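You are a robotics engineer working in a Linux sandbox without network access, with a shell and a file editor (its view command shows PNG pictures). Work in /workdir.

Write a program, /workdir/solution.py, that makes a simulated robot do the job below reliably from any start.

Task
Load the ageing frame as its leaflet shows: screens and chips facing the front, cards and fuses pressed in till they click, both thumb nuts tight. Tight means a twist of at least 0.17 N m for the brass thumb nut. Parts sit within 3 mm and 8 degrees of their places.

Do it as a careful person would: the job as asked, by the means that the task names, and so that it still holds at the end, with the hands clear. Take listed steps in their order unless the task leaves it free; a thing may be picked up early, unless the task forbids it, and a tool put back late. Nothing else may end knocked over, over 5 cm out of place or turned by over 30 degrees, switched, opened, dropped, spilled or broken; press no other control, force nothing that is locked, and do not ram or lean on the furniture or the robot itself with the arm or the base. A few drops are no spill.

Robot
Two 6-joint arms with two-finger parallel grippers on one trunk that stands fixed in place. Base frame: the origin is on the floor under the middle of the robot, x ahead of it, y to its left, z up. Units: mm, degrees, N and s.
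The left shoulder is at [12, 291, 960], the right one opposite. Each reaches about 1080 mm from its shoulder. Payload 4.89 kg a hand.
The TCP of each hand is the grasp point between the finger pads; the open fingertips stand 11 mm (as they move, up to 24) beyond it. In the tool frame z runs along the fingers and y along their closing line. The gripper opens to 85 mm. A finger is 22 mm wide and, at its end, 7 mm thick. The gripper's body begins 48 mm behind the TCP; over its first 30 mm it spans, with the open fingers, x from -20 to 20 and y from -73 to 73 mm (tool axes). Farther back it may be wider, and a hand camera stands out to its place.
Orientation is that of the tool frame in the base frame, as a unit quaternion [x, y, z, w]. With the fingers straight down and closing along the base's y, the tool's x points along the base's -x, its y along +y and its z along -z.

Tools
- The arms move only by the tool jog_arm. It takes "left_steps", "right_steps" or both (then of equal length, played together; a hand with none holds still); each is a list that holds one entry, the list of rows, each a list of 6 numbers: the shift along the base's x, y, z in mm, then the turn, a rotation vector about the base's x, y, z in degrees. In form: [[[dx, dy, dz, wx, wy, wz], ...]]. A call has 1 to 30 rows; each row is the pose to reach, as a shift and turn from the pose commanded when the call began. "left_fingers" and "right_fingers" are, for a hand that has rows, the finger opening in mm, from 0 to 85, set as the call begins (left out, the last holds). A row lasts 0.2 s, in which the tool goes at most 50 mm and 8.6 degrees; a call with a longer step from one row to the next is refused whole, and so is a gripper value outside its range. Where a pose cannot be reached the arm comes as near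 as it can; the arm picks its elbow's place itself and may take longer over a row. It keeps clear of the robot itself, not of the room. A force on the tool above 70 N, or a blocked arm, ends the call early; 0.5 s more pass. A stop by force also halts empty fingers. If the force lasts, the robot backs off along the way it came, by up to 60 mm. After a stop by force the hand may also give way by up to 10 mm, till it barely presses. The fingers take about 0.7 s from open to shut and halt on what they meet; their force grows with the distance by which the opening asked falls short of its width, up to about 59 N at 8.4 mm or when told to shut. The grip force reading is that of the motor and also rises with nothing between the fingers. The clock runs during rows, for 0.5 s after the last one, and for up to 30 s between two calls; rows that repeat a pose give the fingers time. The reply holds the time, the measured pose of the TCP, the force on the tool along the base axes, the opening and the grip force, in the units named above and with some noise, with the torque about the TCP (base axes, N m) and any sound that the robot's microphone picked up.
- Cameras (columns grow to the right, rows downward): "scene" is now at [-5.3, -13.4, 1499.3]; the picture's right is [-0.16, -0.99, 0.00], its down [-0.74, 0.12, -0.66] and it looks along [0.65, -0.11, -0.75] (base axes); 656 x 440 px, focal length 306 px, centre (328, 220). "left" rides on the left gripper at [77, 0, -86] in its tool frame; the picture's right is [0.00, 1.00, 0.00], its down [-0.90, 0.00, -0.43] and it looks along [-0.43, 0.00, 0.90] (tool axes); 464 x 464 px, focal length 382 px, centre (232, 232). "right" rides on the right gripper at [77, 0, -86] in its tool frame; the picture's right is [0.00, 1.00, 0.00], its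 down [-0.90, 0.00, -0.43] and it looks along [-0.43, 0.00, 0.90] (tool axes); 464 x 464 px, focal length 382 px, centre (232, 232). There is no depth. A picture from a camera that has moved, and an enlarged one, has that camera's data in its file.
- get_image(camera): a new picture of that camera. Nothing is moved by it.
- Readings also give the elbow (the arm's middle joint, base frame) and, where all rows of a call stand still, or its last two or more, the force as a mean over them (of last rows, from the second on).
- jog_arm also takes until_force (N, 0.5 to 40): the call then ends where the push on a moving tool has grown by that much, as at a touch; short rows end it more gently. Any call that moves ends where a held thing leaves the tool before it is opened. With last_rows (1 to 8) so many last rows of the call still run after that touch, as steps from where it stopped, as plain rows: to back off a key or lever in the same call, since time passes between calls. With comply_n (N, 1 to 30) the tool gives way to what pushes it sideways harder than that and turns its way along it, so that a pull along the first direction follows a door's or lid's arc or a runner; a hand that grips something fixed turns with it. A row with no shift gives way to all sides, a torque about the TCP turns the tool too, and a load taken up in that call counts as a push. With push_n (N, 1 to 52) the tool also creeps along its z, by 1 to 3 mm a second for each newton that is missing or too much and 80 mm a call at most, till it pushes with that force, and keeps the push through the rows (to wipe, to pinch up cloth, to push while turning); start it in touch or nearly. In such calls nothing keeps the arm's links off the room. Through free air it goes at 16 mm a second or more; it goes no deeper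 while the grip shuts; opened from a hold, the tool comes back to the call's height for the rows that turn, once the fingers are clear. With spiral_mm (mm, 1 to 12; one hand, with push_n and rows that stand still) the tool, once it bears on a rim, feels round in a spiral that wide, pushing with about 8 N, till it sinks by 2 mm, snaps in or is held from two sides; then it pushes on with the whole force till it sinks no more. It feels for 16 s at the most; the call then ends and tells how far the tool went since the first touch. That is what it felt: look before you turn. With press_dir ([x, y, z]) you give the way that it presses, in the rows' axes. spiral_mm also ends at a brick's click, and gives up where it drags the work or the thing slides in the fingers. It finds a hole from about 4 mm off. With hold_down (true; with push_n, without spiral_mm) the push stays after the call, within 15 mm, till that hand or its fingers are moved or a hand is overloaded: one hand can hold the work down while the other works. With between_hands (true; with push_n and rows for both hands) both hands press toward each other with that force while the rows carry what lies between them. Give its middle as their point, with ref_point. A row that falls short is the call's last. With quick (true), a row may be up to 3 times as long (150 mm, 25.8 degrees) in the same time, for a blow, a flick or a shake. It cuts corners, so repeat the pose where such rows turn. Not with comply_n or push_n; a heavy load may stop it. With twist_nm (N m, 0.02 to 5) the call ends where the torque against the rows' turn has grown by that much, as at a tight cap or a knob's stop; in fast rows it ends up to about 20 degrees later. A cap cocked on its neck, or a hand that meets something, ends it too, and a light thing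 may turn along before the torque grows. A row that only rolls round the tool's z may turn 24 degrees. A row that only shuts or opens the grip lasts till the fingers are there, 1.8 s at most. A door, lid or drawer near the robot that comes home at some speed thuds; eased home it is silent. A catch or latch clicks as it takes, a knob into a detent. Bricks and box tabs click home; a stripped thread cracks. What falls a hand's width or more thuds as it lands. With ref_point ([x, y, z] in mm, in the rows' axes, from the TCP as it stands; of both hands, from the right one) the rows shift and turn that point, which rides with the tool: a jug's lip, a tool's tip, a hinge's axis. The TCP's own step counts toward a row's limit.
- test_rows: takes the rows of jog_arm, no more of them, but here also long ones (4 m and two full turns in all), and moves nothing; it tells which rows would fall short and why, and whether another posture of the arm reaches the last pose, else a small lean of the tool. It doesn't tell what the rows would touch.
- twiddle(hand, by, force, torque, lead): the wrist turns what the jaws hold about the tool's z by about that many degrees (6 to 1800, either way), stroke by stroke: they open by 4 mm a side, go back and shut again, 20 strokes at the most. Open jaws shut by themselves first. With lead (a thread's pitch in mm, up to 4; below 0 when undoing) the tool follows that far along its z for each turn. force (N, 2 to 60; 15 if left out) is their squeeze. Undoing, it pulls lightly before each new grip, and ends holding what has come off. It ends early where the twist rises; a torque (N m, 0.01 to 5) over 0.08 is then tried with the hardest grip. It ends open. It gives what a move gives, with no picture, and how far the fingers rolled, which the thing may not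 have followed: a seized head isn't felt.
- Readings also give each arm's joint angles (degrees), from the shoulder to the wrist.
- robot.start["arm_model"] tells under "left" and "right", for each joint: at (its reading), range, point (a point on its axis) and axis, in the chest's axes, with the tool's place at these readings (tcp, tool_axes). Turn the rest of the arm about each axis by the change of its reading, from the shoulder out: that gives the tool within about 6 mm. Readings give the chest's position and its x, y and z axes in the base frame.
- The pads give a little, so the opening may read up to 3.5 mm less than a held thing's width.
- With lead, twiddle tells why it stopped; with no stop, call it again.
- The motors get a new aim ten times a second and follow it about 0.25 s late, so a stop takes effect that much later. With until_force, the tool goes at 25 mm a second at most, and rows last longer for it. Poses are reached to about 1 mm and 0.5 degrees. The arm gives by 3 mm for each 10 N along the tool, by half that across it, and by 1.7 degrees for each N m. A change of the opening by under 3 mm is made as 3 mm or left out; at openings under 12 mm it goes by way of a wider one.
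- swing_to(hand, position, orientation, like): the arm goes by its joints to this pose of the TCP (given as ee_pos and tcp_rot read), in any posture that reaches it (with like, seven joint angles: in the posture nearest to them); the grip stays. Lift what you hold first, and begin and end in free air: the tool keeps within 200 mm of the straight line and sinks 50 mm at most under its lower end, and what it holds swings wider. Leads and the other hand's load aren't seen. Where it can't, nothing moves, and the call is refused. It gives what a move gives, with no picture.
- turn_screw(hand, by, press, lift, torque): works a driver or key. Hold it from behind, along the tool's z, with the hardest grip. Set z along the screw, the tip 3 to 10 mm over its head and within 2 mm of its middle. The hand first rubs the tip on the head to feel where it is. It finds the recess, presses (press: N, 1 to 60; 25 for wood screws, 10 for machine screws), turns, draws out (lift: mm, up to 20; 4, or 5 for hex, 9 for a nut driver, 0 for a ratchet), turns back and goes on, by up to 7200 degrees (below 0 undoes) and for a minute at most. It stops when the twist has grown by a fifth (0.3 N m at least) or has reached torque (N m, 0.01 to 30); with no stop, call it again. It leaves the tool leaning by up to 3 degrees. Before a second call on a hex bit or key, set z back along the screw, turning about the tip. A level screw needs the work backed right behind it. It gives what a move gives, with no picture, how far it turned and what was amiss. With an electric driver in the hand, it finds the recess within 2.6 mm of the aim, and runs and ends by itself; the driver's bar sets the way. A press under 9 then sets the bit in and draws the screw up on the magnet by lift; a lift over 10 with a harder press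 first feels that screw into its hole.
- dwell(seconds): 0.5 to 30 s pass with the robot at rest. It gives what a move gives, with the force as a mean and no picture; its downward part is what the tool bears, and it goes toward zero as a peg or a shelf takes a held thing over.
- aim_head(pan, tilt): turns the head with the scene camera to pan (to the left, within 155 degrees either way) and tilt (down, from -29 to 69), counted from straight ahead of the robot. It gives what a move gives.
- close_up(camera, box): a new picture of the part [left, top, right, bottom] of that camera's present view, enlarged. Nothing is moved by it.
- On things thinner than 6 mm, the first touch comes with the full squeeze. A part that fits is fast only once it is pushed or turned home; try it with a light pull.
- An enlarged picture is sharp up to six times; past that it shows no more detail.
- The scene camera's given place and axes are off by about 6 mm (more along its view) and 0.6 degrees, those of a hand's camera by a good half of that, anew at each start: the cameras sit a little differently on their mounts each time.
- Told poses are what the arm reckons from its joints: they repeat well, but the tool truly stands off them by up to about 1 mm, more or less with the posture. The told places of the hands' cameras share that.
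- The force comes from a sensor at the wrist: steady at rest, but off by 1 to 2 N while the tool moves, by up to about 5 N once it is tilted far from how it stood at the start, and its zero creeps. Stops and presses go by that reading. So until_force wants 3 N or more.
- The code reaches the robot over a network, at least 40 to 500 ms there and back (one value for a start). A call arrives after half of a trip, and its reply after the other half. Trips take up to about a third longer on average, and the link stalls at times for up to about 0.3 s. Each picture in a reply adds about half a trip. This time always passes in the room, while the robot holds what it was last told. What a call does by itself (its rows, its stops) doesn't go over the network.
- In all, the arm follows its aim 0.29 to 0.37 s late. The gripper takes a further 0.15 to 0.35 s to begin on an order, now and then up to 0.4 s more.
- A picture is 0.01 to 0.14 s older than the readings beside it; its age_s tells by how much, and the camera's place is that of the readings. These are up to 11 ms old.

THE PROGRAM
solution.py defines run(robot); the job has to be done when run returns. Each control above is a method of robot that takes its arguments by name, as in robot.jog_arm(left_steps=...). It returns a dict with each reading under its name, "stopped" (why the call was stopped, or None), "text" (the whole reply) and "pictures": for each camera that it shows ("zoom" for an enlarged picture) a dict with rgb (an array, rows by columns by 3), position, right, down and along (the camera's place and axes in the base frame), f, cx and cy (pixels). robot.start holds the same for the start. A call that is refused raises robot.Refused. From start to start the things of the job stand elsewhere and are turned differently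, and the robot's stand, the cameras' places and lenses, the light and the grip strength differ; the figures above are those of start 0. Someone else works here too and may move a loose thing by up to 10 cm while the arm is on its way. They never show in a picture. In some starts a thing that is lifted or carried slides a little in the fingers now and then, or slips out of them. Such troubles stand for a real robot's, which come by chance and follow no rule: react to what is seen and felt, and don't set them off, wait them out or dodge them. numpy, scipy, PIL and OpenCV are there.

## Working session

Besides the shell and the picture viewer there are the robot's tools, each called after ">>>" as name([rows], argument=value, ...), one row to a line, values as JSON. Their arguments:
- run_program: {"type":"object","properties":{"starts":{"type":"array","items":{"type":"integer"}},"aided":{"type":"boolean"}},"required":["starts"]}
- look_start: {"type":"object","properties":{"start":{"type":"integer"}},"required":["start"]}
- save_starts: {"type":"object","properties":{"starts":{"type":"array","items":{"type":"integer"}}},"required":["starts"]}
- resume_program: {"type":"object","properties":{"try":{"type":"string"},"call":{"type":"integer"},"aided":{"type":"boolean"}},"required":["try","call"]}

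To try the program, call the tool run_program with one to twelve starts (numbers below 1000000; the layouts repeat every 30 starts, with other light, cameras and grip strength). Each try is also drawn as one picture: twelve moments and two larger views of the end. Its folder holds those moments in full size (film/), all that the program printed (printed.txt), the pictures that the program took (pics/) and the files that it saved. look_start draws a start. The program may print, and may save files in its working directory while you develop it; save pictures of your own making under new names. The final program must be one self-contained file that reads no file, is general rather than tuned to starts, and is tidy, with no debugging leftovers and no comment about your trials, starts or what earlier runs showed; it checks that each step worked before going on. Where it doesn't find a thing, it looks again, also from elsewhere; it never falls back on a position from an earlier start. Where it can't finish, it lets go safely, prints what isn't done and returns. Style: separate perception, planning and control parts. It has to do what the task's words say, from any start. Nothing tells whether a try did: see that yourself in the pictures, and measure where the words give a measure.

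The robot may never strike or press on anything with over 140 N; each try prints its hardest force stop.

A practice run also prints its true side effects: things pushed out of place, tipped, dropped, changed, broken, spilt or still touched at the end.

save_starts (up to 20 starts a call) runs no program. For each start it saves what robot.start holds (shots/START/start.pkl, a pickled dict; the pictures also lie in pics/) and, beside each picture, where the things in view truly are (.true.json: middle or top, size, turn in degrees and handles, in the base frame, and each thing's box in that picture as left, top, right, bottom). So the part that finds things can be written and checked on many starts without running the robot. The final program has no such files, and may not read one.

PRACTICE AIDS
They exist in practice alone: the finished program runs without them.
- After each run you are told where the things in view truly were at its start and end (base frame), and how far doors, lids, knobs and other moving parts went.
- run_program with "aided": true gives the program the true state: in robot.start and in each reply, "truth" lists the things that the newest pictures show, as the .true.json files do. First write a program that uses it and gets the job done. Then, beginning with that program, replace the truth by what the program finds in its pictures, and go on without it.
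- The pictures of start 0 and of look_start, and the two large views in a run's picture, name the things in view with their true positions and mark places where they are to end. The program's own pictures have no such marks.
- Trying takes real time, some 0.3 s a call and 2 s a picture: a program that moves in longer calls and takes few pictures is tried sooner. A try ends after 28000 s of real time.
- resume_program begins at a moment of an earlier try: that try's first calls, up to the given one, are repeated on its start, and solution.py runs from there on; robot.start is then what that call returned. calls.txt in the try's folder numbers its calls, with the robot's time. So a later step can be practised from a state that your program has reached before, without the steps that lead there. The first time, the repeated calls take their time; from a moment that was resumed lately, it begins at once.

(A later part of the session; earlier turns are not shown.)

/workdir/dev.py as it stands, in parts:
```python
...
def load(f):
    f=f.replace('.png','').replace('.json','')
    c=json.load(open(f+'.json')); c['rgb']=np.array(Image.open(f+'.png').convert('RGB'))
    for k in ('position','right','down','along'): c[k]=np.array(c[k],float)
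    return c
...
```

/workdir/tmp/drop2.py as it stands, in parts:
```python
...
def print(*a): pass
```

```bash
cd /workdir && cat src/10_geometry.py src/20_kit.py
```

```text
"""Loads the ageing frame as its leaflet shows: cards, fuses, clamp bar, thumb nuts, cradles, displays.

Parts of this file: geometry, the kit's dimensions, perception, planning, control, and the job's steps.
Units are mm, degrees and N. A pose is a 4 x 4 matrix.
"""
import itertools
import re

import cv2
import numpy as np
from scipy import ndimage
from scipy.optimize import least_squares
from scipy.spatial import KDTree
from scipy.spatial.transform import Rotation

# ======================================================================================================
# Geometry
# ======================================================================================================

X, Y, Z = np.eye(3)


def turn(rotvec):
    """Pose that turns by a rotation vector."""
    result = np.eye(4)
    result[:3, :3] = Rotation.from_rotvec(np.radians(rotvec)).as_matrix()
    return result


def shift(x=0.0, y=0.0, z=0.0):
    result = np.eye(4)
    result[:3, 3] = x, y, z
    return result


def placed(position, yaw=0.0):
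    """Upright pose at a position."""
    return shift(*position) @ turn(Z * yaw)


def nudge(six):
    """Pose from a shift and a rotation vector."""
    return shift(*six[:3]) @ turn(six[3:6])


def inverse(pose):
    result = np.eye(4)
    result[:3, :3] = pose[:3, :3].T
    result[:3, 3] = -pose[:3, :3].T @ pose[:3, 3]
    return result


def carry(pose, points):
    return np.asarray(points, float) @ pose[:3, :3].T + pose[:3, 3]


def rotvec_of(pose):
    return np.degrees(Rotation.from_matrix(pose[:3, :3]).as_rotvec())


def step_between(start, end):
    """Shift and rotation vector, in the base's axes, that lead from one pose to another."""
    return np.r_[end[:3, 3] - start[:3, 3], rotvec_of(end @ inverse(start))]


def stepped(pose, step):
    """The pose after a shift and a turn about its own origin, both in the base's axes."""
    result = turn(step[3:6]) @ pose
    result[:3, 3] = pose[:3, 3] + step[:3]
    return result


def yaw_of(pose):
    return float(np.degrees(np.arctan2(pose[1, 0], pose[0, 0])))


def tilt_of(pose):
    return float(np.degrees(np.arccos(np.clip(pose[2, 2], -1, 1))))


def wrapped(angle, period=360.0):
    return (angle + period / 2) % period - period / 2


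def length(vector):
    return float(np.linalg.norm(vector))


def box(xs, ys, zs):
    return np.array(list(itertools.product(xs, ys, zs)), float)


def block(x, y, size_x, size_y, zs):
    return box((x - size_x / 2, x + size_x / 2), (y - size_y / 2, y + size_y / 2), zs)


def cylinder(x, y, radius, zs, corners=24):
    angles = np.arange(corners) * 2 * np.pi / corners
    return np.array([(x + radius * np.cos(a), y + radius * np.sin(a), z) for z in zs for a in angles])


def chamfered(solid, size):
    """A box with its edges cut off, which stands in for rounded ones."""
    inward = size * np.sign(solid.mean(0) - solid)
    return np.concatenate([solid + inward * (1 - axis) for axis in (X, Y, Z)])


def carried(pose, solids):
    return [carry(pose, solid) for solid in solids]


def strut(start, end, radius):
    """Box round a round link between two points."""
    along = (end - start) / length(end - start)
    side = np.cross(along, Z if abs(along[2]) < 0.9 else X)
    side /= length(side)
    axes = np.array([along, side, np.cross(along, side)])
    return start + box((-radius, length(end - start) + radius), (-radius, radius), (-radius, radius)) @ axes


def box_frames(solids):
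    """Middles, axes and half sizes of boxes that are given by their corners."""
    corners = np.array(solids)
    edges = corners[:, [4, 2, 1]] - corners[:, :1]
    sizes = np.linalg.norm(edges, axis=2)
    return corners.mean(1), edges / sizes[..., None], sizes / 2


def buried(points, solids):
    """Whether points lie deep in one of the bulky boxes, such as the bench or the frame."""
    inside = np.zeros(points.shape[:-1], bool)
    for middle, axes, half in zip(*box_frames(solids)):
        if half.min() > 12:
            inside |= np.all(np.abs((points - middle) @ axes.T) < half - 2.5, -1)
    return inside


def clearance(first, second, enough=30.0):
    """Smallest gap between two sets of boxes, by their separating axes; below 0 where they overlap."""
    if not len(first) or not len(second):
        return enough
    first, second = np.array(first), np.array(second)
    apart = np.maximum(first.min(1)[:, None] - second.max(1), second.min(1) - first.max(1)[:, None])
    a, b = np.nonzero(apart.max(2) < enough)
    if not len(a):
        return enough
    (middle_a, axes_a, half_a), (middle_b, axes_b, half_b) = box_frames(first[a]), box_frames(second[b])
    crossed = np.cross(axes_a[:, :, None], axes_b[:, None]).reshape(-1, 9, 3)
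    sizes = np.linalg.norm(crossed, axis=2, keepdims=True)
    axes = np.concatenate([axes_a, axes_b, np.where(sizes > 0.05, crossed / np.maximum(sizes, 0.05), Z)], 1)
    gaps = np.abs(axes @ (middle_a - middle_b)[..., None])
    for box_axes, half in ((axes_a, half_a), (axes_b, half_b)):
        gaps -= np.abs(axes @ box_axes.transpose(0, 2, 1)) @ half[..., None]
    return float(min(gaps.max(1).min(), enough))


def first_hits(eye, rays, solids, grown=0.0):
    """How far along each ray, as a multiple of it, the first of the boxes stands."""
    hits = np.full(len(rays), np.inf)
    for middle, axes, half in zip(*box_frames(solids)) if len(solids) else ():
        origin, heading = axes @ (eye - middle), rays @ axes.T + 1e-9
        first, second = (-half - grown - origin) / heading, (half + grown - origin) / heading
        near, far = np.minimum(first, second).max(1), np.maximum(first, second).min(1)
        hits = np.where((near < far) & (near > 0), np.minimum(hits, near), hits)
    return hits


def blocked(eye, points, solids, grown=0.0):
    """Which of the points are hidden from an eye by one of the boxes."""
    return first_hits(eye, points - eye, solids, grown) < 1 - 1.5 / np.linalg.norm(points - eye, axis=1)


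def filling(solid, counts=(6, 3, 3)):
    """Points spread through a solid's bounds, clear of its faces."""
    low, high = solid.min(0), solid.max(0)
    return box(*[low[k] + (high[k] - low[k]) * (np.arange(counts[k]) + 1) / (counts[k] + 1) for k in range(3)])


def skin(solids, count):
    """About so many points on the outside of the solids' bounds, with their outward normals times their areas."""
    bounds = [(solid.min(0), np.ptp(solid, axis=0)) for solid in solids]
    spacing = np.sqrt(sum(2 * size @ np.roll(size, 1) for _, size in bounds) / count)
    points, areas = [], []
    for (low, size), axis, side in itertools.product(bounds, range(3), (0, 1)):
        counts = np.maximum(np.round(size / spacing), 1)
        marks = [[side] if k == axis else (np.arange(counts[k]) + 0.5) / counts[k] for k in range(3)]
        face, normal = low + size * box(*marks), np.eye(3)[axis] * (2 * side - 1)
        area = np.prod(np.delete(size / counts, axis))
        for point in face if area > 0.1 * spacing ** 2 else ():
            if not any(np.all(np.abs(point + 0.1 * normal - other - span / 2) < span / 2) for other, span in bounds):
                points.append(point)
                areas.append(normal * area)
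    return np.array(points), np.array(areas)
# ======================================================================================================
# The kit and the gripper
# ======================================================================================================
# A part's origin is the middle of its underside as it stands in the frame: x to the right, y to the back.
# The frame's origin is the middle of its top face.

BENCH_HEIGHT = 740.0
FRAME_HEIGHT = 28.0
FRAME_HALF = (146.0, 93.0)
CARD_ROW, FUSE_ROW = 63.3, 23.2
PATTERN_COLUMN = -87.75
CHANNEL_COLUMNS = (-31.8, 12.2, 56.2, 100.2)
SOCKET_HEIGHT = 7.0
STUD_COLUMNS = (-133.0, 133.0)
STUD_SHOULDER, STUD_TOP, THREAD_PITCH = 42.0, 61.0, 1.0
CRADLE_PLACES = ((68.0, -21.0), (-68.0, -21.0), (68.0, -69.0), (-68.0, -69.0))
PEG_OFFSET, PEG_HEIGHT = 54.0, 8.0
CRADLE_SLOT_X, CRADLE_SLOT_FLOOR, CRADLE_TOP = -8.0, 6.0, 16.0
RACK_FLOOR = 4.0

SOCKETS = ([block(PATTERN_COLUMN, CARD_ROW, 59.6, 9.0, (0, SOCKET_HEIGHT))]
           + [block(x, CARD_ROW, 41.4, 9.0, (0, SOCKET_HEIGHT)) for x in CHANNEL_COLUMNS]
           + [block(x, FUSE_ROW, 24.0, 11.5, (0, SOCKET_HEIGHT)) for x in CHANNEL_COLUMNS])
STUDS = ([block(x, CARD_ROW, 12, 12, (0, STUD_SHOULDER)) for x in STUD_COLUMNS]
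         + [block(x, CARD_ROW, 6, 6, (0, STUD_TOP)) for x in STUD_COLUMNS])
PEGS = [block(x + side * PEG_OFFSET, y, 6, 6, (0, PEG_HEIGHT)) for x, y in CRADLE_PLACES for side in (-1, 1)]
FRAME_BODY = block(0, 0, 2 * FRAME_HALF[0], 2 * FRAME_HALF[1], (-FRAME_HEIGHT, 0))

FUSE_HOLDERS, FUSE_IN_HOLDER = (-51.0, -17.0, 17.0, 51.0), 4.7
FUSE_RACK_TOP = block(0, 0, 29.4, 139.4, (RACK_FLOOR - 0.5, RACK_FLOOR))
FUSE_RACK_HOLDERS = [block(0, y, 24, 11.5, (0, 11.7)) for y in FUSE_HOLDERS]
FUSE_RACK_SCREWS = [cylinder(0, y, 3.6, (RACK_FLOOR, RACK_FLOOR + 1), 10) for y in (-64, 64)]
FUSE_RACK = ([block(0, 0, 30, 140, (0, RACK_FLOOR))] + FUSE_RACK_HOLDERS
             + [block(0, y, 6, 6, (0, RACK_FLOOR + 1.5)) for y in (-64, 64)])
LEAFLET_WIDTH, LEAFLET_LEAN = 420.0, 28.0
LEAFLET_SHEET = carry(turn(X * -LEAFLET_LEAN), block(0, 1, LEAFLET_WIDTH, 2, (0, 300)))
LEAFLET = [carry(turn(X * -LEAFLET_LEAN), block(0, 17, LEAFLET_WIDTH + 8, 40, (0, 305))),
           block(0, 100, LEAFLET_WIDTH + 8, 200, (0, 3))]


class Kind:
    """A kind of part.

    coloured holds its solids in the cue's colour, of which the first few (badge) show nothing else; plain holds
    its other solids. front and back hold light and dark patches on those faces. Turned half round its twin axis,
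    it looks nearly the same.
    """

    def __init__(self, name, cue, count, coloured, plain=(), badge=None, bulk=None, period=360.0, twin_axis=None,
                 front=None, back=None):
        self.name, self.cue, self.count, self.period = name, cue, count, period
        self.coloured, self.plain, self.front, self.back = list(coloured), list(plain), front or {}, back or {}
        self.badge = self.coloured[:badge]
        self.bulk = bulk or self.coloured + self.plain
        self.spots = np.concatenate([filling(solid) for solid in self.badge])
        self.middle = (self.spots.min(0) + self.spots.max(0)) / 2
        self.height = float(np.concatenate(self.bulk)[:, 2].max())
        self.twin = None if twin_axis is None else shift(*self.middle) @ turn(180 * twin_axis) @ shift(*-self.middle)
        self.skins = {cue: skin(self.coloured, 50), "dark": skin(self.plain[:1], 80)} if front else {cue: skin(self.coloured, 110)}
        points, areas = self.skins[cue]
        self.centre = np.average(points, axis=0, weights=np.linalg.norm(areas, axis=1))
        self.size = float(np.sqrt(np.linalg.norm(areas, axis=1).sum() / 2))
        self.span = float(np.linalg.norm(np.concatenate(self.bulk) - self.centre, axis=1).max())

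    def lying(self, on_front):
        """Its pose when it lies on its front or its back, round the origin."""
        attitude = turn(X * (90.0 if on_front else -90.0))
        points = carry(attitude, np.concatenate(self.bulk))
        return shift(*-(points.min(0) + points.max(0))[:2] / 2, -points[:, 2].min()) @ attitude

    def model(self, eye):
        """What an eye at this point of the part's frame can make out, by cue."""
        patches = {} if abs(eye[1]) < 0.2 * length(eye) else self.front if eye[1] < 0 else self.back
        return {self.cue: self.coloured, **patches}


def card_kind(name, cue, count, width):
    """A card has a thick head; its board shows its colour above the contacts and to either side of them."""
    head = block(0, 0, width, 7.8, (33.8, 44))
    board = [block(0, 0, width, 1.8, (7, 34.5))] + [block(side * (width / 2 - 1), 0, 2, 1.8, (0, 8)) for side in (-1, 1)]
    return Kind(name, cue, count, [chamfered(head, 0.7)] + board, badge=1, period=180.0, twin_axis=Z,
                bulk=[head, block(0, 0, width, 1.8, (0, 34))])


PATTERN_CARD = card_kind("blue pattern card", "blue", 1, 52.0)
DRIVER_CARD = card_kind("green driver card", "green", 4, 34.0)
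CARD_CHIP = block(0, 0, 11, 1.8, (15, 25))
FUSE_BODY = block(0, 0, 19, 5.2, (6.9, 19.1))
FUSE_BLADES = [block(x, 0, 5.2, 0.8, (0, 6.9)) for x in (-4.6, 4.6)]
FUSE = Kind("fuse", "purple", 4, [chamfered(FUSE_BODY, 0.45)], FUSE_BLADES, bulk=[FUSE_BODY] + FUSE_BLADES,
            period=180.0, twin_axis=Y)
BAR = Kind("clamp bar", "red", 1, [block(0, 0, 286, 16, (0, 8))], period=180.0, twin_axis=X)
NUT = Kind("thumb nut", "brass", 2, [cylinder(0, 0, 11.9, (4, 14), 14)], bulk=[block(0, 0, 22, 22, (0, 14))],
           period=360.0 / 14, twin_axis=X)
CRADLE = Kind("cradle", "brown", 4, [block(0, 0, 122, 20, (0, 5)), box((-46, 30), (-10, 10), (4, CRADLE_TOP))],
              [box((33, 47), (-10, -2.5), (5, 52))], twin_axis=Z)
GLASS, PULL_TAB = block(0, 0, 65.6, 2.3, (0, 48.5)), box((-32.8, -20.7), (-1.3, -1.1), (48, 60))
FLEX_TAIL = box((32.8, 50.5), (-1, 1), (14, 43))
DISPLAY = Kind("display", "red", 4, [PULL_TAB], [GLASS, FLEX_TAIL], bulk=[GLASS, PULL_TAB, FLEX_TAIL],
               front={"dark": [box((-33, 32.4), (-1.2, -1.1), (0.7, 48))]},
               back={"dark": [box((-32.5, 32.3), (1.1, 1.2), (0.4, 48.2))],
                     "light": [box((-18.6, -8.4), (1.1, 1.2), (21.8, 32)), box((6.4, 32.3), (1.1, 1.2), (21.5, 45.5))]})
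KINDS = (PATTERN_CARD, DRIVER_CARD, FUSE, BAR, NUT, CRADLE, DISPLAY)
CARDS = (PATTERN_CARD, DRIVER_CARD)
DISPLAY_ON_SIDE = shift(30, 0, 32.8) @ turn(Y * -90.0)

# The piece of rack that a card or a display stands in, in the part's frame.
HOLDERS = {PATTERN_CARD: [block(0, 0, 64, 36, (-RACK_FLOOR, 0)), block(0, 0, 60, 9, (0, 8))],
           DRIVER_CARD: [block(0, 0, 64, 36, (-RACK_FLOOR, 0)), block(0, 0, 42, 9, (0, 8))],
           DISPLAY: [block(0, 0, 80, 34, (-RACK_FLOOR, 0)), block(0, 0, 76, 10, (0, 10))]}
HOLDER_DEPTHS = {PATTERN_CARD: 8.0, DRIVER_CARD: 8.0, DISPLAY: 10.0, FUSE: 6.6}


class Seat:
    """A part's place in the frame. entry is how far above it the part first meets its socket or pin."""

    def __init__(self, name, kind, place, entry):
        self.name, self.kind, self.place, self.entry = name, kind, shift(*place), entry
        self.clicks = kind is FUSE or kind in CARDS
        self.thing, self.moves, self.mishaps = None, 0, 0

    def poses(self, frame):
        spins = {FUSE: (0, 180), BAR: (0, 180), NUT: range(0, 360, 45)}.get(self.kind, (0,))
        return [frame @ self.place @ turn(Z * spin) for spin in spins]


def leaflet_steps():
    """The seats, in the leaflet's order."""
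    channels = list(enumerate(CHANNEL_COLUMNS, 1))
    places = list(enumerate(CRADLE_PLACES, 1))
    return ([Seat("pattern card", PATTERN_CARD, (PATTERN_COLUMN, CARD_ROW, 0), SOCKET_HEIGHT)]
            + [Seat(f"driver card {k}", DRIVER_CARD, (x, CARD_ROW, 0), SOCKET_HEIGHT) for k, x in channels]
            + [Seat(f"fuse {k}", FUSE, (x, FUSE_ROW, 0.4), SOCKET_HEIGHT - 0.4) for k, x in channels]
            + [Seat("clamp bar", BAR, (0, CARD_ROW, 44.5), 16.0)]
            + [Seat(f"thumb nut {k}", NUT, (x, CARD_ROW, 53.0), 10.0) for k, x in enumerate(STUD_COLUMNS, 1)]
            + [Seat(f"cradle {k}", CRADLE, (x, y, 0), PEG_HEIGHT) for k, (x, y) in places]
            + [Seat(f"display {k}", DISPLAY, (x + CRADLE_SLOT_X, y, CRADLE_SLOT_FLOOR), CRADLE_TOP - CRADLE_SLOT_FLOOR)
               for k, (x, y) in places])


FINGERS_DOWN = turn(Y * 180.0)
CAMERA_ON_TOOL = shift(77.0, 0, -86.0) @ turn(Y * -25.5) @ turn(Z * 90.0)
WIDE_OPEN = 85.0


def tip_reach(opening):
    """How far the fingertips stand beyond the TCP."""
    return float(np.interp(opening, (0, 20, 30, 40, 50, 60, 72, 85), (24, 24, 23.4, 22.5, 21.1, 19, 15.7, 11)))


def finger_solids(opening):
    tip, inner = tip_reach(opening), opening / 2
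    return [box((-half, half), (side * (inner + near), side * (inner + far)), (tip - back, tip - front))
            for side in (-1, 1)
            for half, near, far, front, back in ((11, 0, 7.5, 0, 38), (7.5, 7, 14, 5, 40), (14, 0, 31, 38, 56))]


def hand_solids(opening):
    """Boxes round the fingers, their links, the gripper's body, its camera and the wrist, in the tool's frame."""
    tip = tip_reach(opening)
    links = min(opening / 2 + 46, 76)
    return finger_solids(opening) + [
        block(0, 0, 39, 2 * links, (tip - 74, tip - 54)), block(0, 0, 39, 2 * max(links, 66), (-100, tip - 74)),
        block(0, 0, 78, 78, (-200, -82)), block(0, 0, 100, 100, (-300, -200)),
        box((-58, -30), (-20, 20), (-108, -68)), box((36, 102), (-15, 15), (-125, -82))]
```

```bash
cd /workdir && cat src/30_outline.py
```

```text
# ======================================================================================================
# Perception
# ======================================================================================================

HUES = {"red": (0.0, 11.0), "brown": (21.0, 9.5), "brass": (41.0, 9.0),
        "green": (134.0, 30.0), "blue": (-138.0, 22.0), "purple": (-85.0, 26.0)}
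EDGE_STEP = 0.15


def white_balanced(rgb):
    """Scales the colour channels so that the greyish parts of the picture are grey."""
    pixels = rgb[::4, ::4].reshape(-1, 3)
    level, gain = pixels.mean(1), np.ones(3, np.float32)
    for limit in (0.25, 0.12):
        greyish = (np.ptp(pixels * gain, axis=1) < limit * (level + 10)) & (level > 40) & (level < 235)
        if greyish.sum() > 100:
            gain = pixels[greyish].mean() / pixels[greyish].mean(0)
    return rgb * gain


def cue_image(rgb, name):
    """Picture that is high on things of one colour, or on light or dark things."""
    if name in ("light", "dark"):
        return np.log(rgb.mean(2) + 10) * (1 if name == "light" else -1)
    red, green, blue = np.moveaxis(rgb, 2, 0)
    a, b = red - (green + blue) / 2, 0.866 * (green - blue)
    hue, width = HUES[name]
    strength = np.clip((np.hypot(a, b) / (rgb.max(2) + 12) - 0.06) / 0.28, 0, 1)
    return strength * np.exp(-(wrapped(np.degrees(np.arctan2(b, a)) - hue) / width) ** 4)


def stitched(pictures):
    """One picture from enlarged parts of a camera's view; the first is the top left, the last the bottom right."""
    first, last = pictures[0], pictures[-1]
    size = np.round(np.add(np.shape(last["rgb"])[1::-1], (first["cx"] - last["cx"], first["cy"] - last["cy"])))
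    rgb = np.zeros((int(size[1]), int(size[0]), 3), np.uint8)
    for part in pictures:
        grow = first["f"] / part["f"]
        onto = np.array([[grow, 0, first["cx"] - 0.5 - grow * (part["cx"] - 0.5)],
                         [0, grow, first["cy"] - 0.5 - grow * (part["cy"] - 0.5)]])
        left, top = np.maximum(np.round(onto[:, 2]), 0).astype(int)
        rgb[top:, left:] = cv2.warpAffine(np.asarray(part["rgb"], np.uint8), onto, rgb.shape[1::-1],
                                          borderMode=cv2.BORDER_REPLICATE)[top:, left:]
    return dict(first, rgb=rgb)


class View:
    """A picture with its camera: x to the picture's right, y down, z along the line of sight.

    mount and bias correct the camera's told place, in its own axes and in the base's; blind holds boxes
    round the robot, which may be in the way.
    """

    def __init__(self, picture, mount=None, blind=(), bias=None):
        self.rgb = white_balanced(cv2.GaussianBlur(np.asarray(picture["rgb"], np.float32), (0, 0), 0.8))
        axes = np.column_stack([picture[name] for name in ("right", "down", "along")])
        self.told = np.eye(4)
        self.told[:3, :3] = Rotation.from_matrix(axes).as_matrix()
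        self.told[:3, 3] = picture["position"]
        if bias is not None:
            self.told = bias @ self.told
        self.pose = self.told if mount is None else self.told @ mount
        self.f = float(picture["f"])
        self.centre = np.array([picture["cx"], picture["cy"]], float)
        self.size = np.array(self.rgb.shape[1::-1])
        self.blind = list(blind)
        self.cues = {}

    @property
    def eye(self):
        return self.pose[:3, 3]

    def project(self, points, pose=None):
        """Pixel coordinates, with the middle of the first pixel at (0, 0)."""
        pose = self.pose if pose is None else pose
        local = (np.asarray(points, float) - pose[:3, 3]) @ pose[:3, :3]
        return self.centre - 0.5 + self.f * local[..., :2] / np.maximum(local[..., 2:], 1.0)

    def rays(self, pixels):
        slopes = (np.asarray(pixels, float) + 0.5 - self.centre) / self.f
        return np.concatenate([slopes, np.ones(slopes.shape[:-1] + (1,))], -1) @ self.pose[:3, :3].T

    def on_plane(self, pixels, height):
        """Where the rays of these pixels meet a level plane."""
        rays = self.rays(pixels)
        return self.eye + rays * (height - self.eye[2]) / np.minimum(rays[..., 2:], -1e-3)

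    def scale_at(self, point):
        """Pixels per mm at a point."""
        return self.f / max(float((point - self.eye) @ self.pose[:3, 2]), 1.0)

    def shows(self, pixels, margin=2.0):
        return np.all((pixels > margin) & (pixels < self.size - 1 - margin), -1)

    def sees(self, points, hiding=()):
        """Which points lie in the picture with nothing in front of them."""
        return (self.shows(self.project(points), 4.0) & ~blocked(self.eye, points, self.blind, 1.0)
                & ~blocked(self.eye, points, hiding))

    def blind_spots(self, height):
        """Mask of the pixels where the robot hides a level plane."""
        if "blind" not in self.cues:
            columns, rows = np.meshgrid(*(np.arange(2, size, 4) for size in self.size))
            points = self.on_plane(np.column_stack([columns.ravel(), rows.ravel()]), height)
            mask = blocked(self.eye, points, self.blind, 1.0).reshape(rows.shape).astype(np.uint8)
            self.cues["blind"] = cv2.resize(mask, tuple(self.size), interpolation=cv2.INTER_NEAREST) > 0
        return self.cues["blind"]

    def cue(self, name):
        if name not in self.cues:
            self.cues[name] = cue_image(self.rgb, name).astype(np.float32)
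        return self.cues[name]

    def hull(self, solid):
        """Corners of a convex solid's outline, as indices and as pixels."""
        pixels = self.project(solid)
        order = cv2.convexHull(pixels.astype(np.float32), returnPoints=False).ravel()
        return order, pixels[order]

    def silhouette(self, solids):
        mask = np.zeros(self.rgb.shape[:2], np.uint8)
        for solid in solids:
            corners = np.clip(self.hull(solid)[1], -4000, 4000)
            cv2.fillConvexPoly(mask, np.round(corners * 16).astype(np.int32), 1, shift=4)
        return mask > 0


def sample(image, pixels):
    return ndimage.map_coordinates(image, [pixels[..., 1], pixels[..., 0]], order=1, mode="nearest")


def outward_normals(corners):
    sides = np.roll(corners, -1, 0) - corners
    normals = np.column_stack([sides[:, 1], -sides[:, 0]])
    return normals / np.maximum(np.linalg.norm(normals, axis=1, keepdims=True), 1e-9)


def within(corners, pixels, margin):
    normals = outward_normals(corners)
    return np.all(pixels @ normals.T - np.sum(corners * normals, 1) < margin, 1)


def outline_samples(view, solids, spacing=4.0):
    """Points on the joint outline of convex solids, the outline's normal at each in the picture, and its edge's number."""
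    hulls = [view.hull(solid) for solid in solids]
    points, directions, edges = [np.zeros((0, 3))], [np.zeros((0, 2))], [np.zeros(0, int)]
    for k, (order, corners) in enumerate(hulls):
        following, normals = np.roll(np.arange(len(order)), -1), outward_normals(corners)
        spans = np.linalg.norm(corners[following] - corners, axis=1)
        if cv2.contourArea(corners.astype(np.float32)) < spans.sum():
            continue
        counts = np.clip(np.round(spans / spacing), 1, 60).astype(int) * (spans > 1.0)
        side = np.repeat(np.arange(len(order)), counts)
        share = np.concatenate([(np.arange(n) + 0.5) / max(n, 1) for n in counts])[:, None]
        along = (1 - share) * solids[k][order[side]] + share * solids[k][order[following[side]]]
        outside = view.project(along) + 1.5 * normals[side]
        keep = np.ones(len(side), bool)
        for j, (_, other) in enumerate(hulls):
            if j != k:
                keep &= ~within(other, outside, 0.5)
        points.append(along[keep])
        directions.append(normals[side][keep])
        edges.append(100 * k + side[keep])
    return np.concatenate(points), np.concatenate(directions), np.concatenate(edges)


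def steepest_fall(profiles, offsets, weights):
    """Offset and size of the steepest fall in each profile; the offsets lie half a pixel apart."""
    fall = profiles[:, :-4] - profiles[:, 4:]
    best = np.argmax(fall[:, 1:-1] * weights[3:-3], 1) + 1
    rows = np.arange(len(best))
    before, peak, after = fall[rows, best - 1], fall[rows, best], fall[rows, best + 1]
    fraction = np.clip(0.5 * (before - after) / np.minimum(before - 2 * peak + after, -1e-6), -1, 1)
    return offsets[2:-2][best] + 0.5 * fraction, peak


def find_edges(view, cue, pixels, normals, reach):
    """Looks along each normal for the place where the cue falls. Gives its offset and whether it is clear."""
    across = normals[:, None, ::-1] * (1, -1)

    def profiles(image, middles, offsets):
        lines = middles[:, None] + offsets[None, :, None] * normals[:, None]
        return sum(sample(image, lines + k * across) for k in (-1.2, 0.0, 1.2)) / 3

    offsets = np.arange(-reach - 2.0, reach + 2.01, 0.5)
    levels = profiles(view.cue(cue), pixels, offsets)
    rough, fall = steepest_fall(np.minimum(2 * levels, 1) if cue in HUES else levels, offsets,
                                np.exp(-0.5 * (offsets / (reach + 1.0)) ** 2))
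    offsets = np.arange(-3.5, 3.51, 0.5)
    colours = np.stack([profiles(view.rgb[..., c], pixels + rough[:, None] * normals, offsets)
                        for c in range(3)], -1)
    contrast = colours[:, :4].mean(1) - colours[:, -4:].mean(1)
    fine, _ = steepest_fall(np.einsum("nkc,nc->nk", colours, contrast), offsets, np.ones(len(offsets)))
    return rough + fine, fall > EDGE_STEP


class Fit:
    """Result of an outline fit: its values and pose, the share of the outline that was found, and how much was sought.

    merit weighs what was found against what wasn't and against unlikely values, to choose between fits.
    """

    def __init__(self, values, pose, support=0.0, count=0):
        self.values, self.pose, self.support, self.count = values, pose, support, count
        self.merit = -0.35 * count


def fit_outline(views, model, pose_at, spread, reaches, hiding=(), camera=None, start=None, per_edge=60):
    """Moves a model till its outline lies on the edges in the pictures.

    model(eye) gives the convex solids to look for, by cue, from an eye in the model's own frame.
    pose_at(values) gives its pose, and camera(values, view) that of a camera which depends on the values too.
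    spread is how far each value may lie from 0; reaches are the search ranges in mm, one for each round.
    However long an edge is, it counts for no more than per_edge points.
    """
    spread = np.asarray(spread, float)
    values, fit = np.zeros(len(spread)) if start is None else start, None
    for reach in reaches:
        pose, marks, shares, sought = pose_at(values), [], [np.zeros(0)], 0
        for view in views:
            if camera:
                view.pose = camera(values, view)
            for cue, solids in model(carry(inverse(pose), view.eye)).items():
                points, normals, edges = outline_samples(view, carried(pose, solids))
                seen = view.sees(points, hiding)
                if not seen.any():
                    continue
                points, normals, edges = points[seen], normals[seen], edges[seen]
                share = np.minimum(per_edge / np.bincount(edges)[edges], 1.0)
                pixels, scale = view.project(points), view.scale_at(points.mean(0))
                offsets, clear = find_edges(view, cue, pixels, normals, max(reach * scale, 2.0))
                targets = np.sum(pixels * normals, 1) + offsets
                marks.append((view, carry(inverse(pose), points[clear]), normals[clear], targets[clear], scale))
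                shares.append(share[clear])
                sought += share.sum()
        shares = np.concatenate(shares)
        if len(shares) < 10:
            return Fit(values, pose, 0.0, sought)

        def misses(trial):
            moved = pose_at(trial)
            return np.concatenate([
                (np.sum(view.project(carry(moved, own), camera(trial, view) if camera else None) * normals, 1)
                 - targets) / scale for view, own, normals, targets, scale in marks])

        tolerance = max(0.25 * reach, 0.2)
        miss = misses(values)
        slopes = np.column_stack([(misses(values + 0.01 * unit) - miss) / 0.01 for unit in np.eye(len(values))])
        for _ in range(4):
            weights = shares / (1 + (miss / tolerance) ** 2) / (4 * tolerance) ** 2
            values = values - np.linalg.solve(slopes.T @ (slopes * weights[:, None]) + np.diag(spread ** -2.0),
                                              slopes.T @ (weights * miss) + values / spread ** 2)
            miss = misses(values)
        fit = Fit(values, pose_at(values), float(shares @ (np.abs(miss) < 0.7)) / sought, sought)
        fit.merit += float(shares @ np.exp(-0.5 * (miss / 0.45) ** 2) - 2 * np.sum((values / spread) ** 2))
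    if camera:
        for view in views:
            view.pose = camera(values, view)
    return fit
```

```bash
cd /workdir && sed -n 1,112p src/40_finding.py; python3 - <<'E'
import pickle,glob
for f in sorted(glob.glob('shots/*/start.pkl'),key=lambda s:int(s.split('/')[1]))[:40]:
    d=pickle.load(open(f,'rb')); print(f.split('/')[1],d['head pan, tilt'],end='; ')
E
```

```text
def from_above(views, points):
    """Brightness at a grid of points on a plane, as the mean over the views that show each."""
    total, weight = np.zeros(points.shape[:2]), np.full(points.shape[:2], 1e-3)
    for view in views:
        pixels = view.project(points).astype(np.float32)
        open_sight = (~view.blind_spots(points[0, 0, 2])).astype(np.float32)
        seen = cv2.remap(open_sight, pixels, None, cv2.INTER_LINEAR)
        total += seen * cv2.remap(view.cue("light") - np.median(view.cue("light")), pixels, None, cv2.INTER_LINEAR)
        weight += seen
    return (total / weight).astype(np.float32)


def find_frame(views, centre, radius, yaws, cell):
    """Rough pose of the frame: matches its white top and black sockets in the view from above."""
    def cells(half):
        return np.arange(-half, half + 0.1, cell)

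    xs, ys = np.meshgrid(cells(FRAME_HALF[0] + 12), cells(FRAME_HALF[1] + 12))
    template = np.where((abs(xs) < FRAME_HALF[0]) & (abs(ys) < FRAME_HALF[1]), 0.0, -0.7)
    for socket in SOCKETS:
        low, high = socket.min(0), socket.max(0)
        template[(xs > low[0]) & (xs < high[0]) & (ys > low[1]) & (ys < high[1])] = -1.5
    template = cv2.GaussianBlur(template.astype(np.float32), (0, 0), 1.0)
    xs, ys = np.meshgrid(cells(FRAME_HALF[0] + 12 + radius), cells(FRAME_HALF[1] + 12 + radius))
    grid = np.stack([xs, ys, np.full(xs.shape, 3.0)], -1)
    best_score, best_pose = -1.0, None
    for yaw in yaws:
        pose = placed(centre, yaw)
        matches = cv2.matchTemplate(from_above(views, carry(pose, grid)), template, cv2.TM_CCOEFF_NORMED)
        _, score, _, (column, row) = cv2.minMaxLoc(matches)
        if score > best_score:
            best_score, best_pose = score, pose @ shift(column * cell - radius, row * cell - radius)
    return best_pose, best_score


def calibrate_on_frame(views, frame, frame_spread, mount_spread, hiding, mount_shift=(0, 0, 0)):
    """Fits the frame's pose, and the error of a camera's told place, to the sockets' outlines."""
    fit = fit_outline(views, lambda eye: {"dark": SOCKETS}, lambda values: frame @ placed(values[:3], values[3]),
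                      np.r_[frame_spread, np.repeat(mount_spread, 3)], (7, 5, 4, 3, 2, 1, 1), hiding,
                      lambda values, view: view.told @ nudge(values[4:]), np.r_[np.zeros(4), mount_shift, np.zeros(3)])
    return fit, nudge(fit.values[4:])


def fuse_rack_candidates(view, bench, cell=2.0):
    """Rough poses of what looks like the fuses' rack, a narrow white plate square to the frame; the likeliest first."""
    low, high = bench.AREA.min(0), bench.AREA.max(0)
    xs, ys = np.meshgrid(np.arange(low[0], high[0], cell), np.arange(low[1], 150, cell))
    above = from_above([view], carry(bench.ground, np.stack([xs, ys, np.full(xs.shape, RACK_FLOOR)], -1)))
    half_x, half_y = FUSE_RACK[0].max(0)[:2]

    def at(image, offset):
        return ndimage.shift(image, -offset[1::-1] / cell, order=1, mode="nearest")

    def step(outward, distance, span):
        fall = np.clip(at(above, -3 * outward) - at(above, 3 * outward), -0.25, 0.25)
        window = np.where(outward[:2] == 0, int(span / cell) | 1, 1)
        return at(cv2.blur(fall, tuple(window.tolist())), outward * distance)

    scores = (np.minimum(step(X, half_x, 2 * half_y), step(-X, half_x, 2 * half_y))
              + 0.25 * (step(Y, half_y, 2 * half_x) + step(-Y, half_y, 2 * half_x)))
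    scores[(abs(xs) < FRAME_HALF[0] + half_x) & (abs(ys) < FRAME_HALF[1] + half_y)] = 0
    peaks = np.argwhere((scores == ndimage.maximum_filter(scores, int(50 / cell))) & (scores > 0.08))
    found = []
    for peak in map(tuple, peaks):
        fit, holders = refine_fuse_rack([view], bench.ground @ shift(xs[peak], ys[peak]), bench.obstacles())
        found.append((scores[peak] + 0.3 * fit.support + 0.1 * holders, fit.pose))
        log('rack candidate', bench.local(fit.pose[:3, 3]), scores[peak], fit.support, holders)  #dev
    return [pose for _, pose in sorted(found, key=lambda each: -each[0])[:5]]


def refine_fuse_rack(views, rack, hiding):
    """Fits the fuses' rack. Also counts the holders that show a standing fuse or an empty slot."""
    def standing(view, y):
        spots = carry(rack @ shift(0, y, FUSE_IN_HOLDER), FUSE.spots)
        return sample(view.cue(FUSE.cue), view.project(spots)).mean() > 0.6

    def empty(view, y):
        slot, *rims = (brightness(view, carry(rack, box(range(-5, 6), [y + aside], [11]))) for aside in (0, -4, 4))
        return min(rims) - slot > 0.25

    model = {"light": [FUSE_RACK_TOP], "dark": FUSE_RACK_SCREWS}
    for reaches in ((4, 3, 2), (2, 1)):
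        fit = fit_outline(views, lambda eye: model, lambda values: rack @ placed((*values[:2], 0), values[2]),
                          (3, 3, 0.3), reaches, hiding + carried(rack, FUSE_RACK_HOLDERS), per_edge=20)
        rack = fit.pose
        model[FUSE.cue] = [FUSE.coloured[0] + (0, y, FUSE_IN_HOLDER) for y in FUSE_HOLDERS
                           if all(standing(view, y) for view in views)]
    return fit, sum(any(standing(view, y) or empty(view, y) for view in views) for y in FUSE_HOLDERS)


def find_leaflet(view, bench):
    """Pose of the leaflet that stands behind the frame, by the step in brightness along its lower edges."""
    half, lean = LEAFLET_WIDTH / 2, turn(X * -LEAFLET_LEAN)
    edges = [(np.linspace((-half, 0, 0), (half, 0, 0), 30), Z)]
    edges += [(np.linspace((side * half, 0, 5), (side * half, 0, 70), 8), -side * X) for side in (-1, 1)]
    offsets = box(np.arange(-150, 150, 4.0), np.arange(130, 330, 3.0), [0]) @ bench.ground[:3, :3].T
    best_score, best_pose = 0.0, None
    for yaw in np.arange(-9, 9.1, 1.5):
        pose, score = bench.ground @ turn(Z * yaw), 0.0
        for points, inward in edges:
            inside, outside = (sample(view.cue("light"), view.project(offsets[:, None] + carry(pose @ lean, each)))
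                               for each in (points + 3.5 * inward, points - 3.5 * inward))
            score = score + np.clip(inside - outside, -0.3, 0.3).mean(1) * (1.0 if inward is Z else 0.4)
        if score.max() > best_score:
            best_score, best_pose = score.max(), shift(*offsets[score.argmax()]) @ pose
    log('leaflet', bench.local(best_pose[:3, 3]), yaw_of(best_pose), best_score)  #dev
    return best_pose if best_score > 0.2 else None


def stands_in_holder(kind, pose):
    return (kind in HOLDERS or kind is FUSE) and (tilt_of(pose) < 30 or kind is DISPLAY and pose[2, 0] > 0.98)

0 [-9.4, 48.8]; 1 [-3.4, 47.8]; 2 [-8.1, 46.2]; 3 [-7.7, 50.3]; 4 [-13.1, 52.5]; 5 [-15.7, 51.1]; 6 [-5.5, 50.5]; 7 [-1.6, 51.1]; 8 [-0.1, 47.5]; 9 [-13.3, 47.3]; 10 [-9.3, 48.7]; 11 [-8.0, 49.4]; 12 [-9.3, 48.7]; 13 [-5.1, 48.0]; 14 [-3.9, 49.2]; 15 [-0.2, 50.7]; 16 [-2.3, 47.7]; 17 [-0.2, 49.8]; 18 [-7.3, 46.9]; 19 [1.2, 48.4]; 20 [-8.7, 50.7]; 21 [-6.1, 45.1]; 
```

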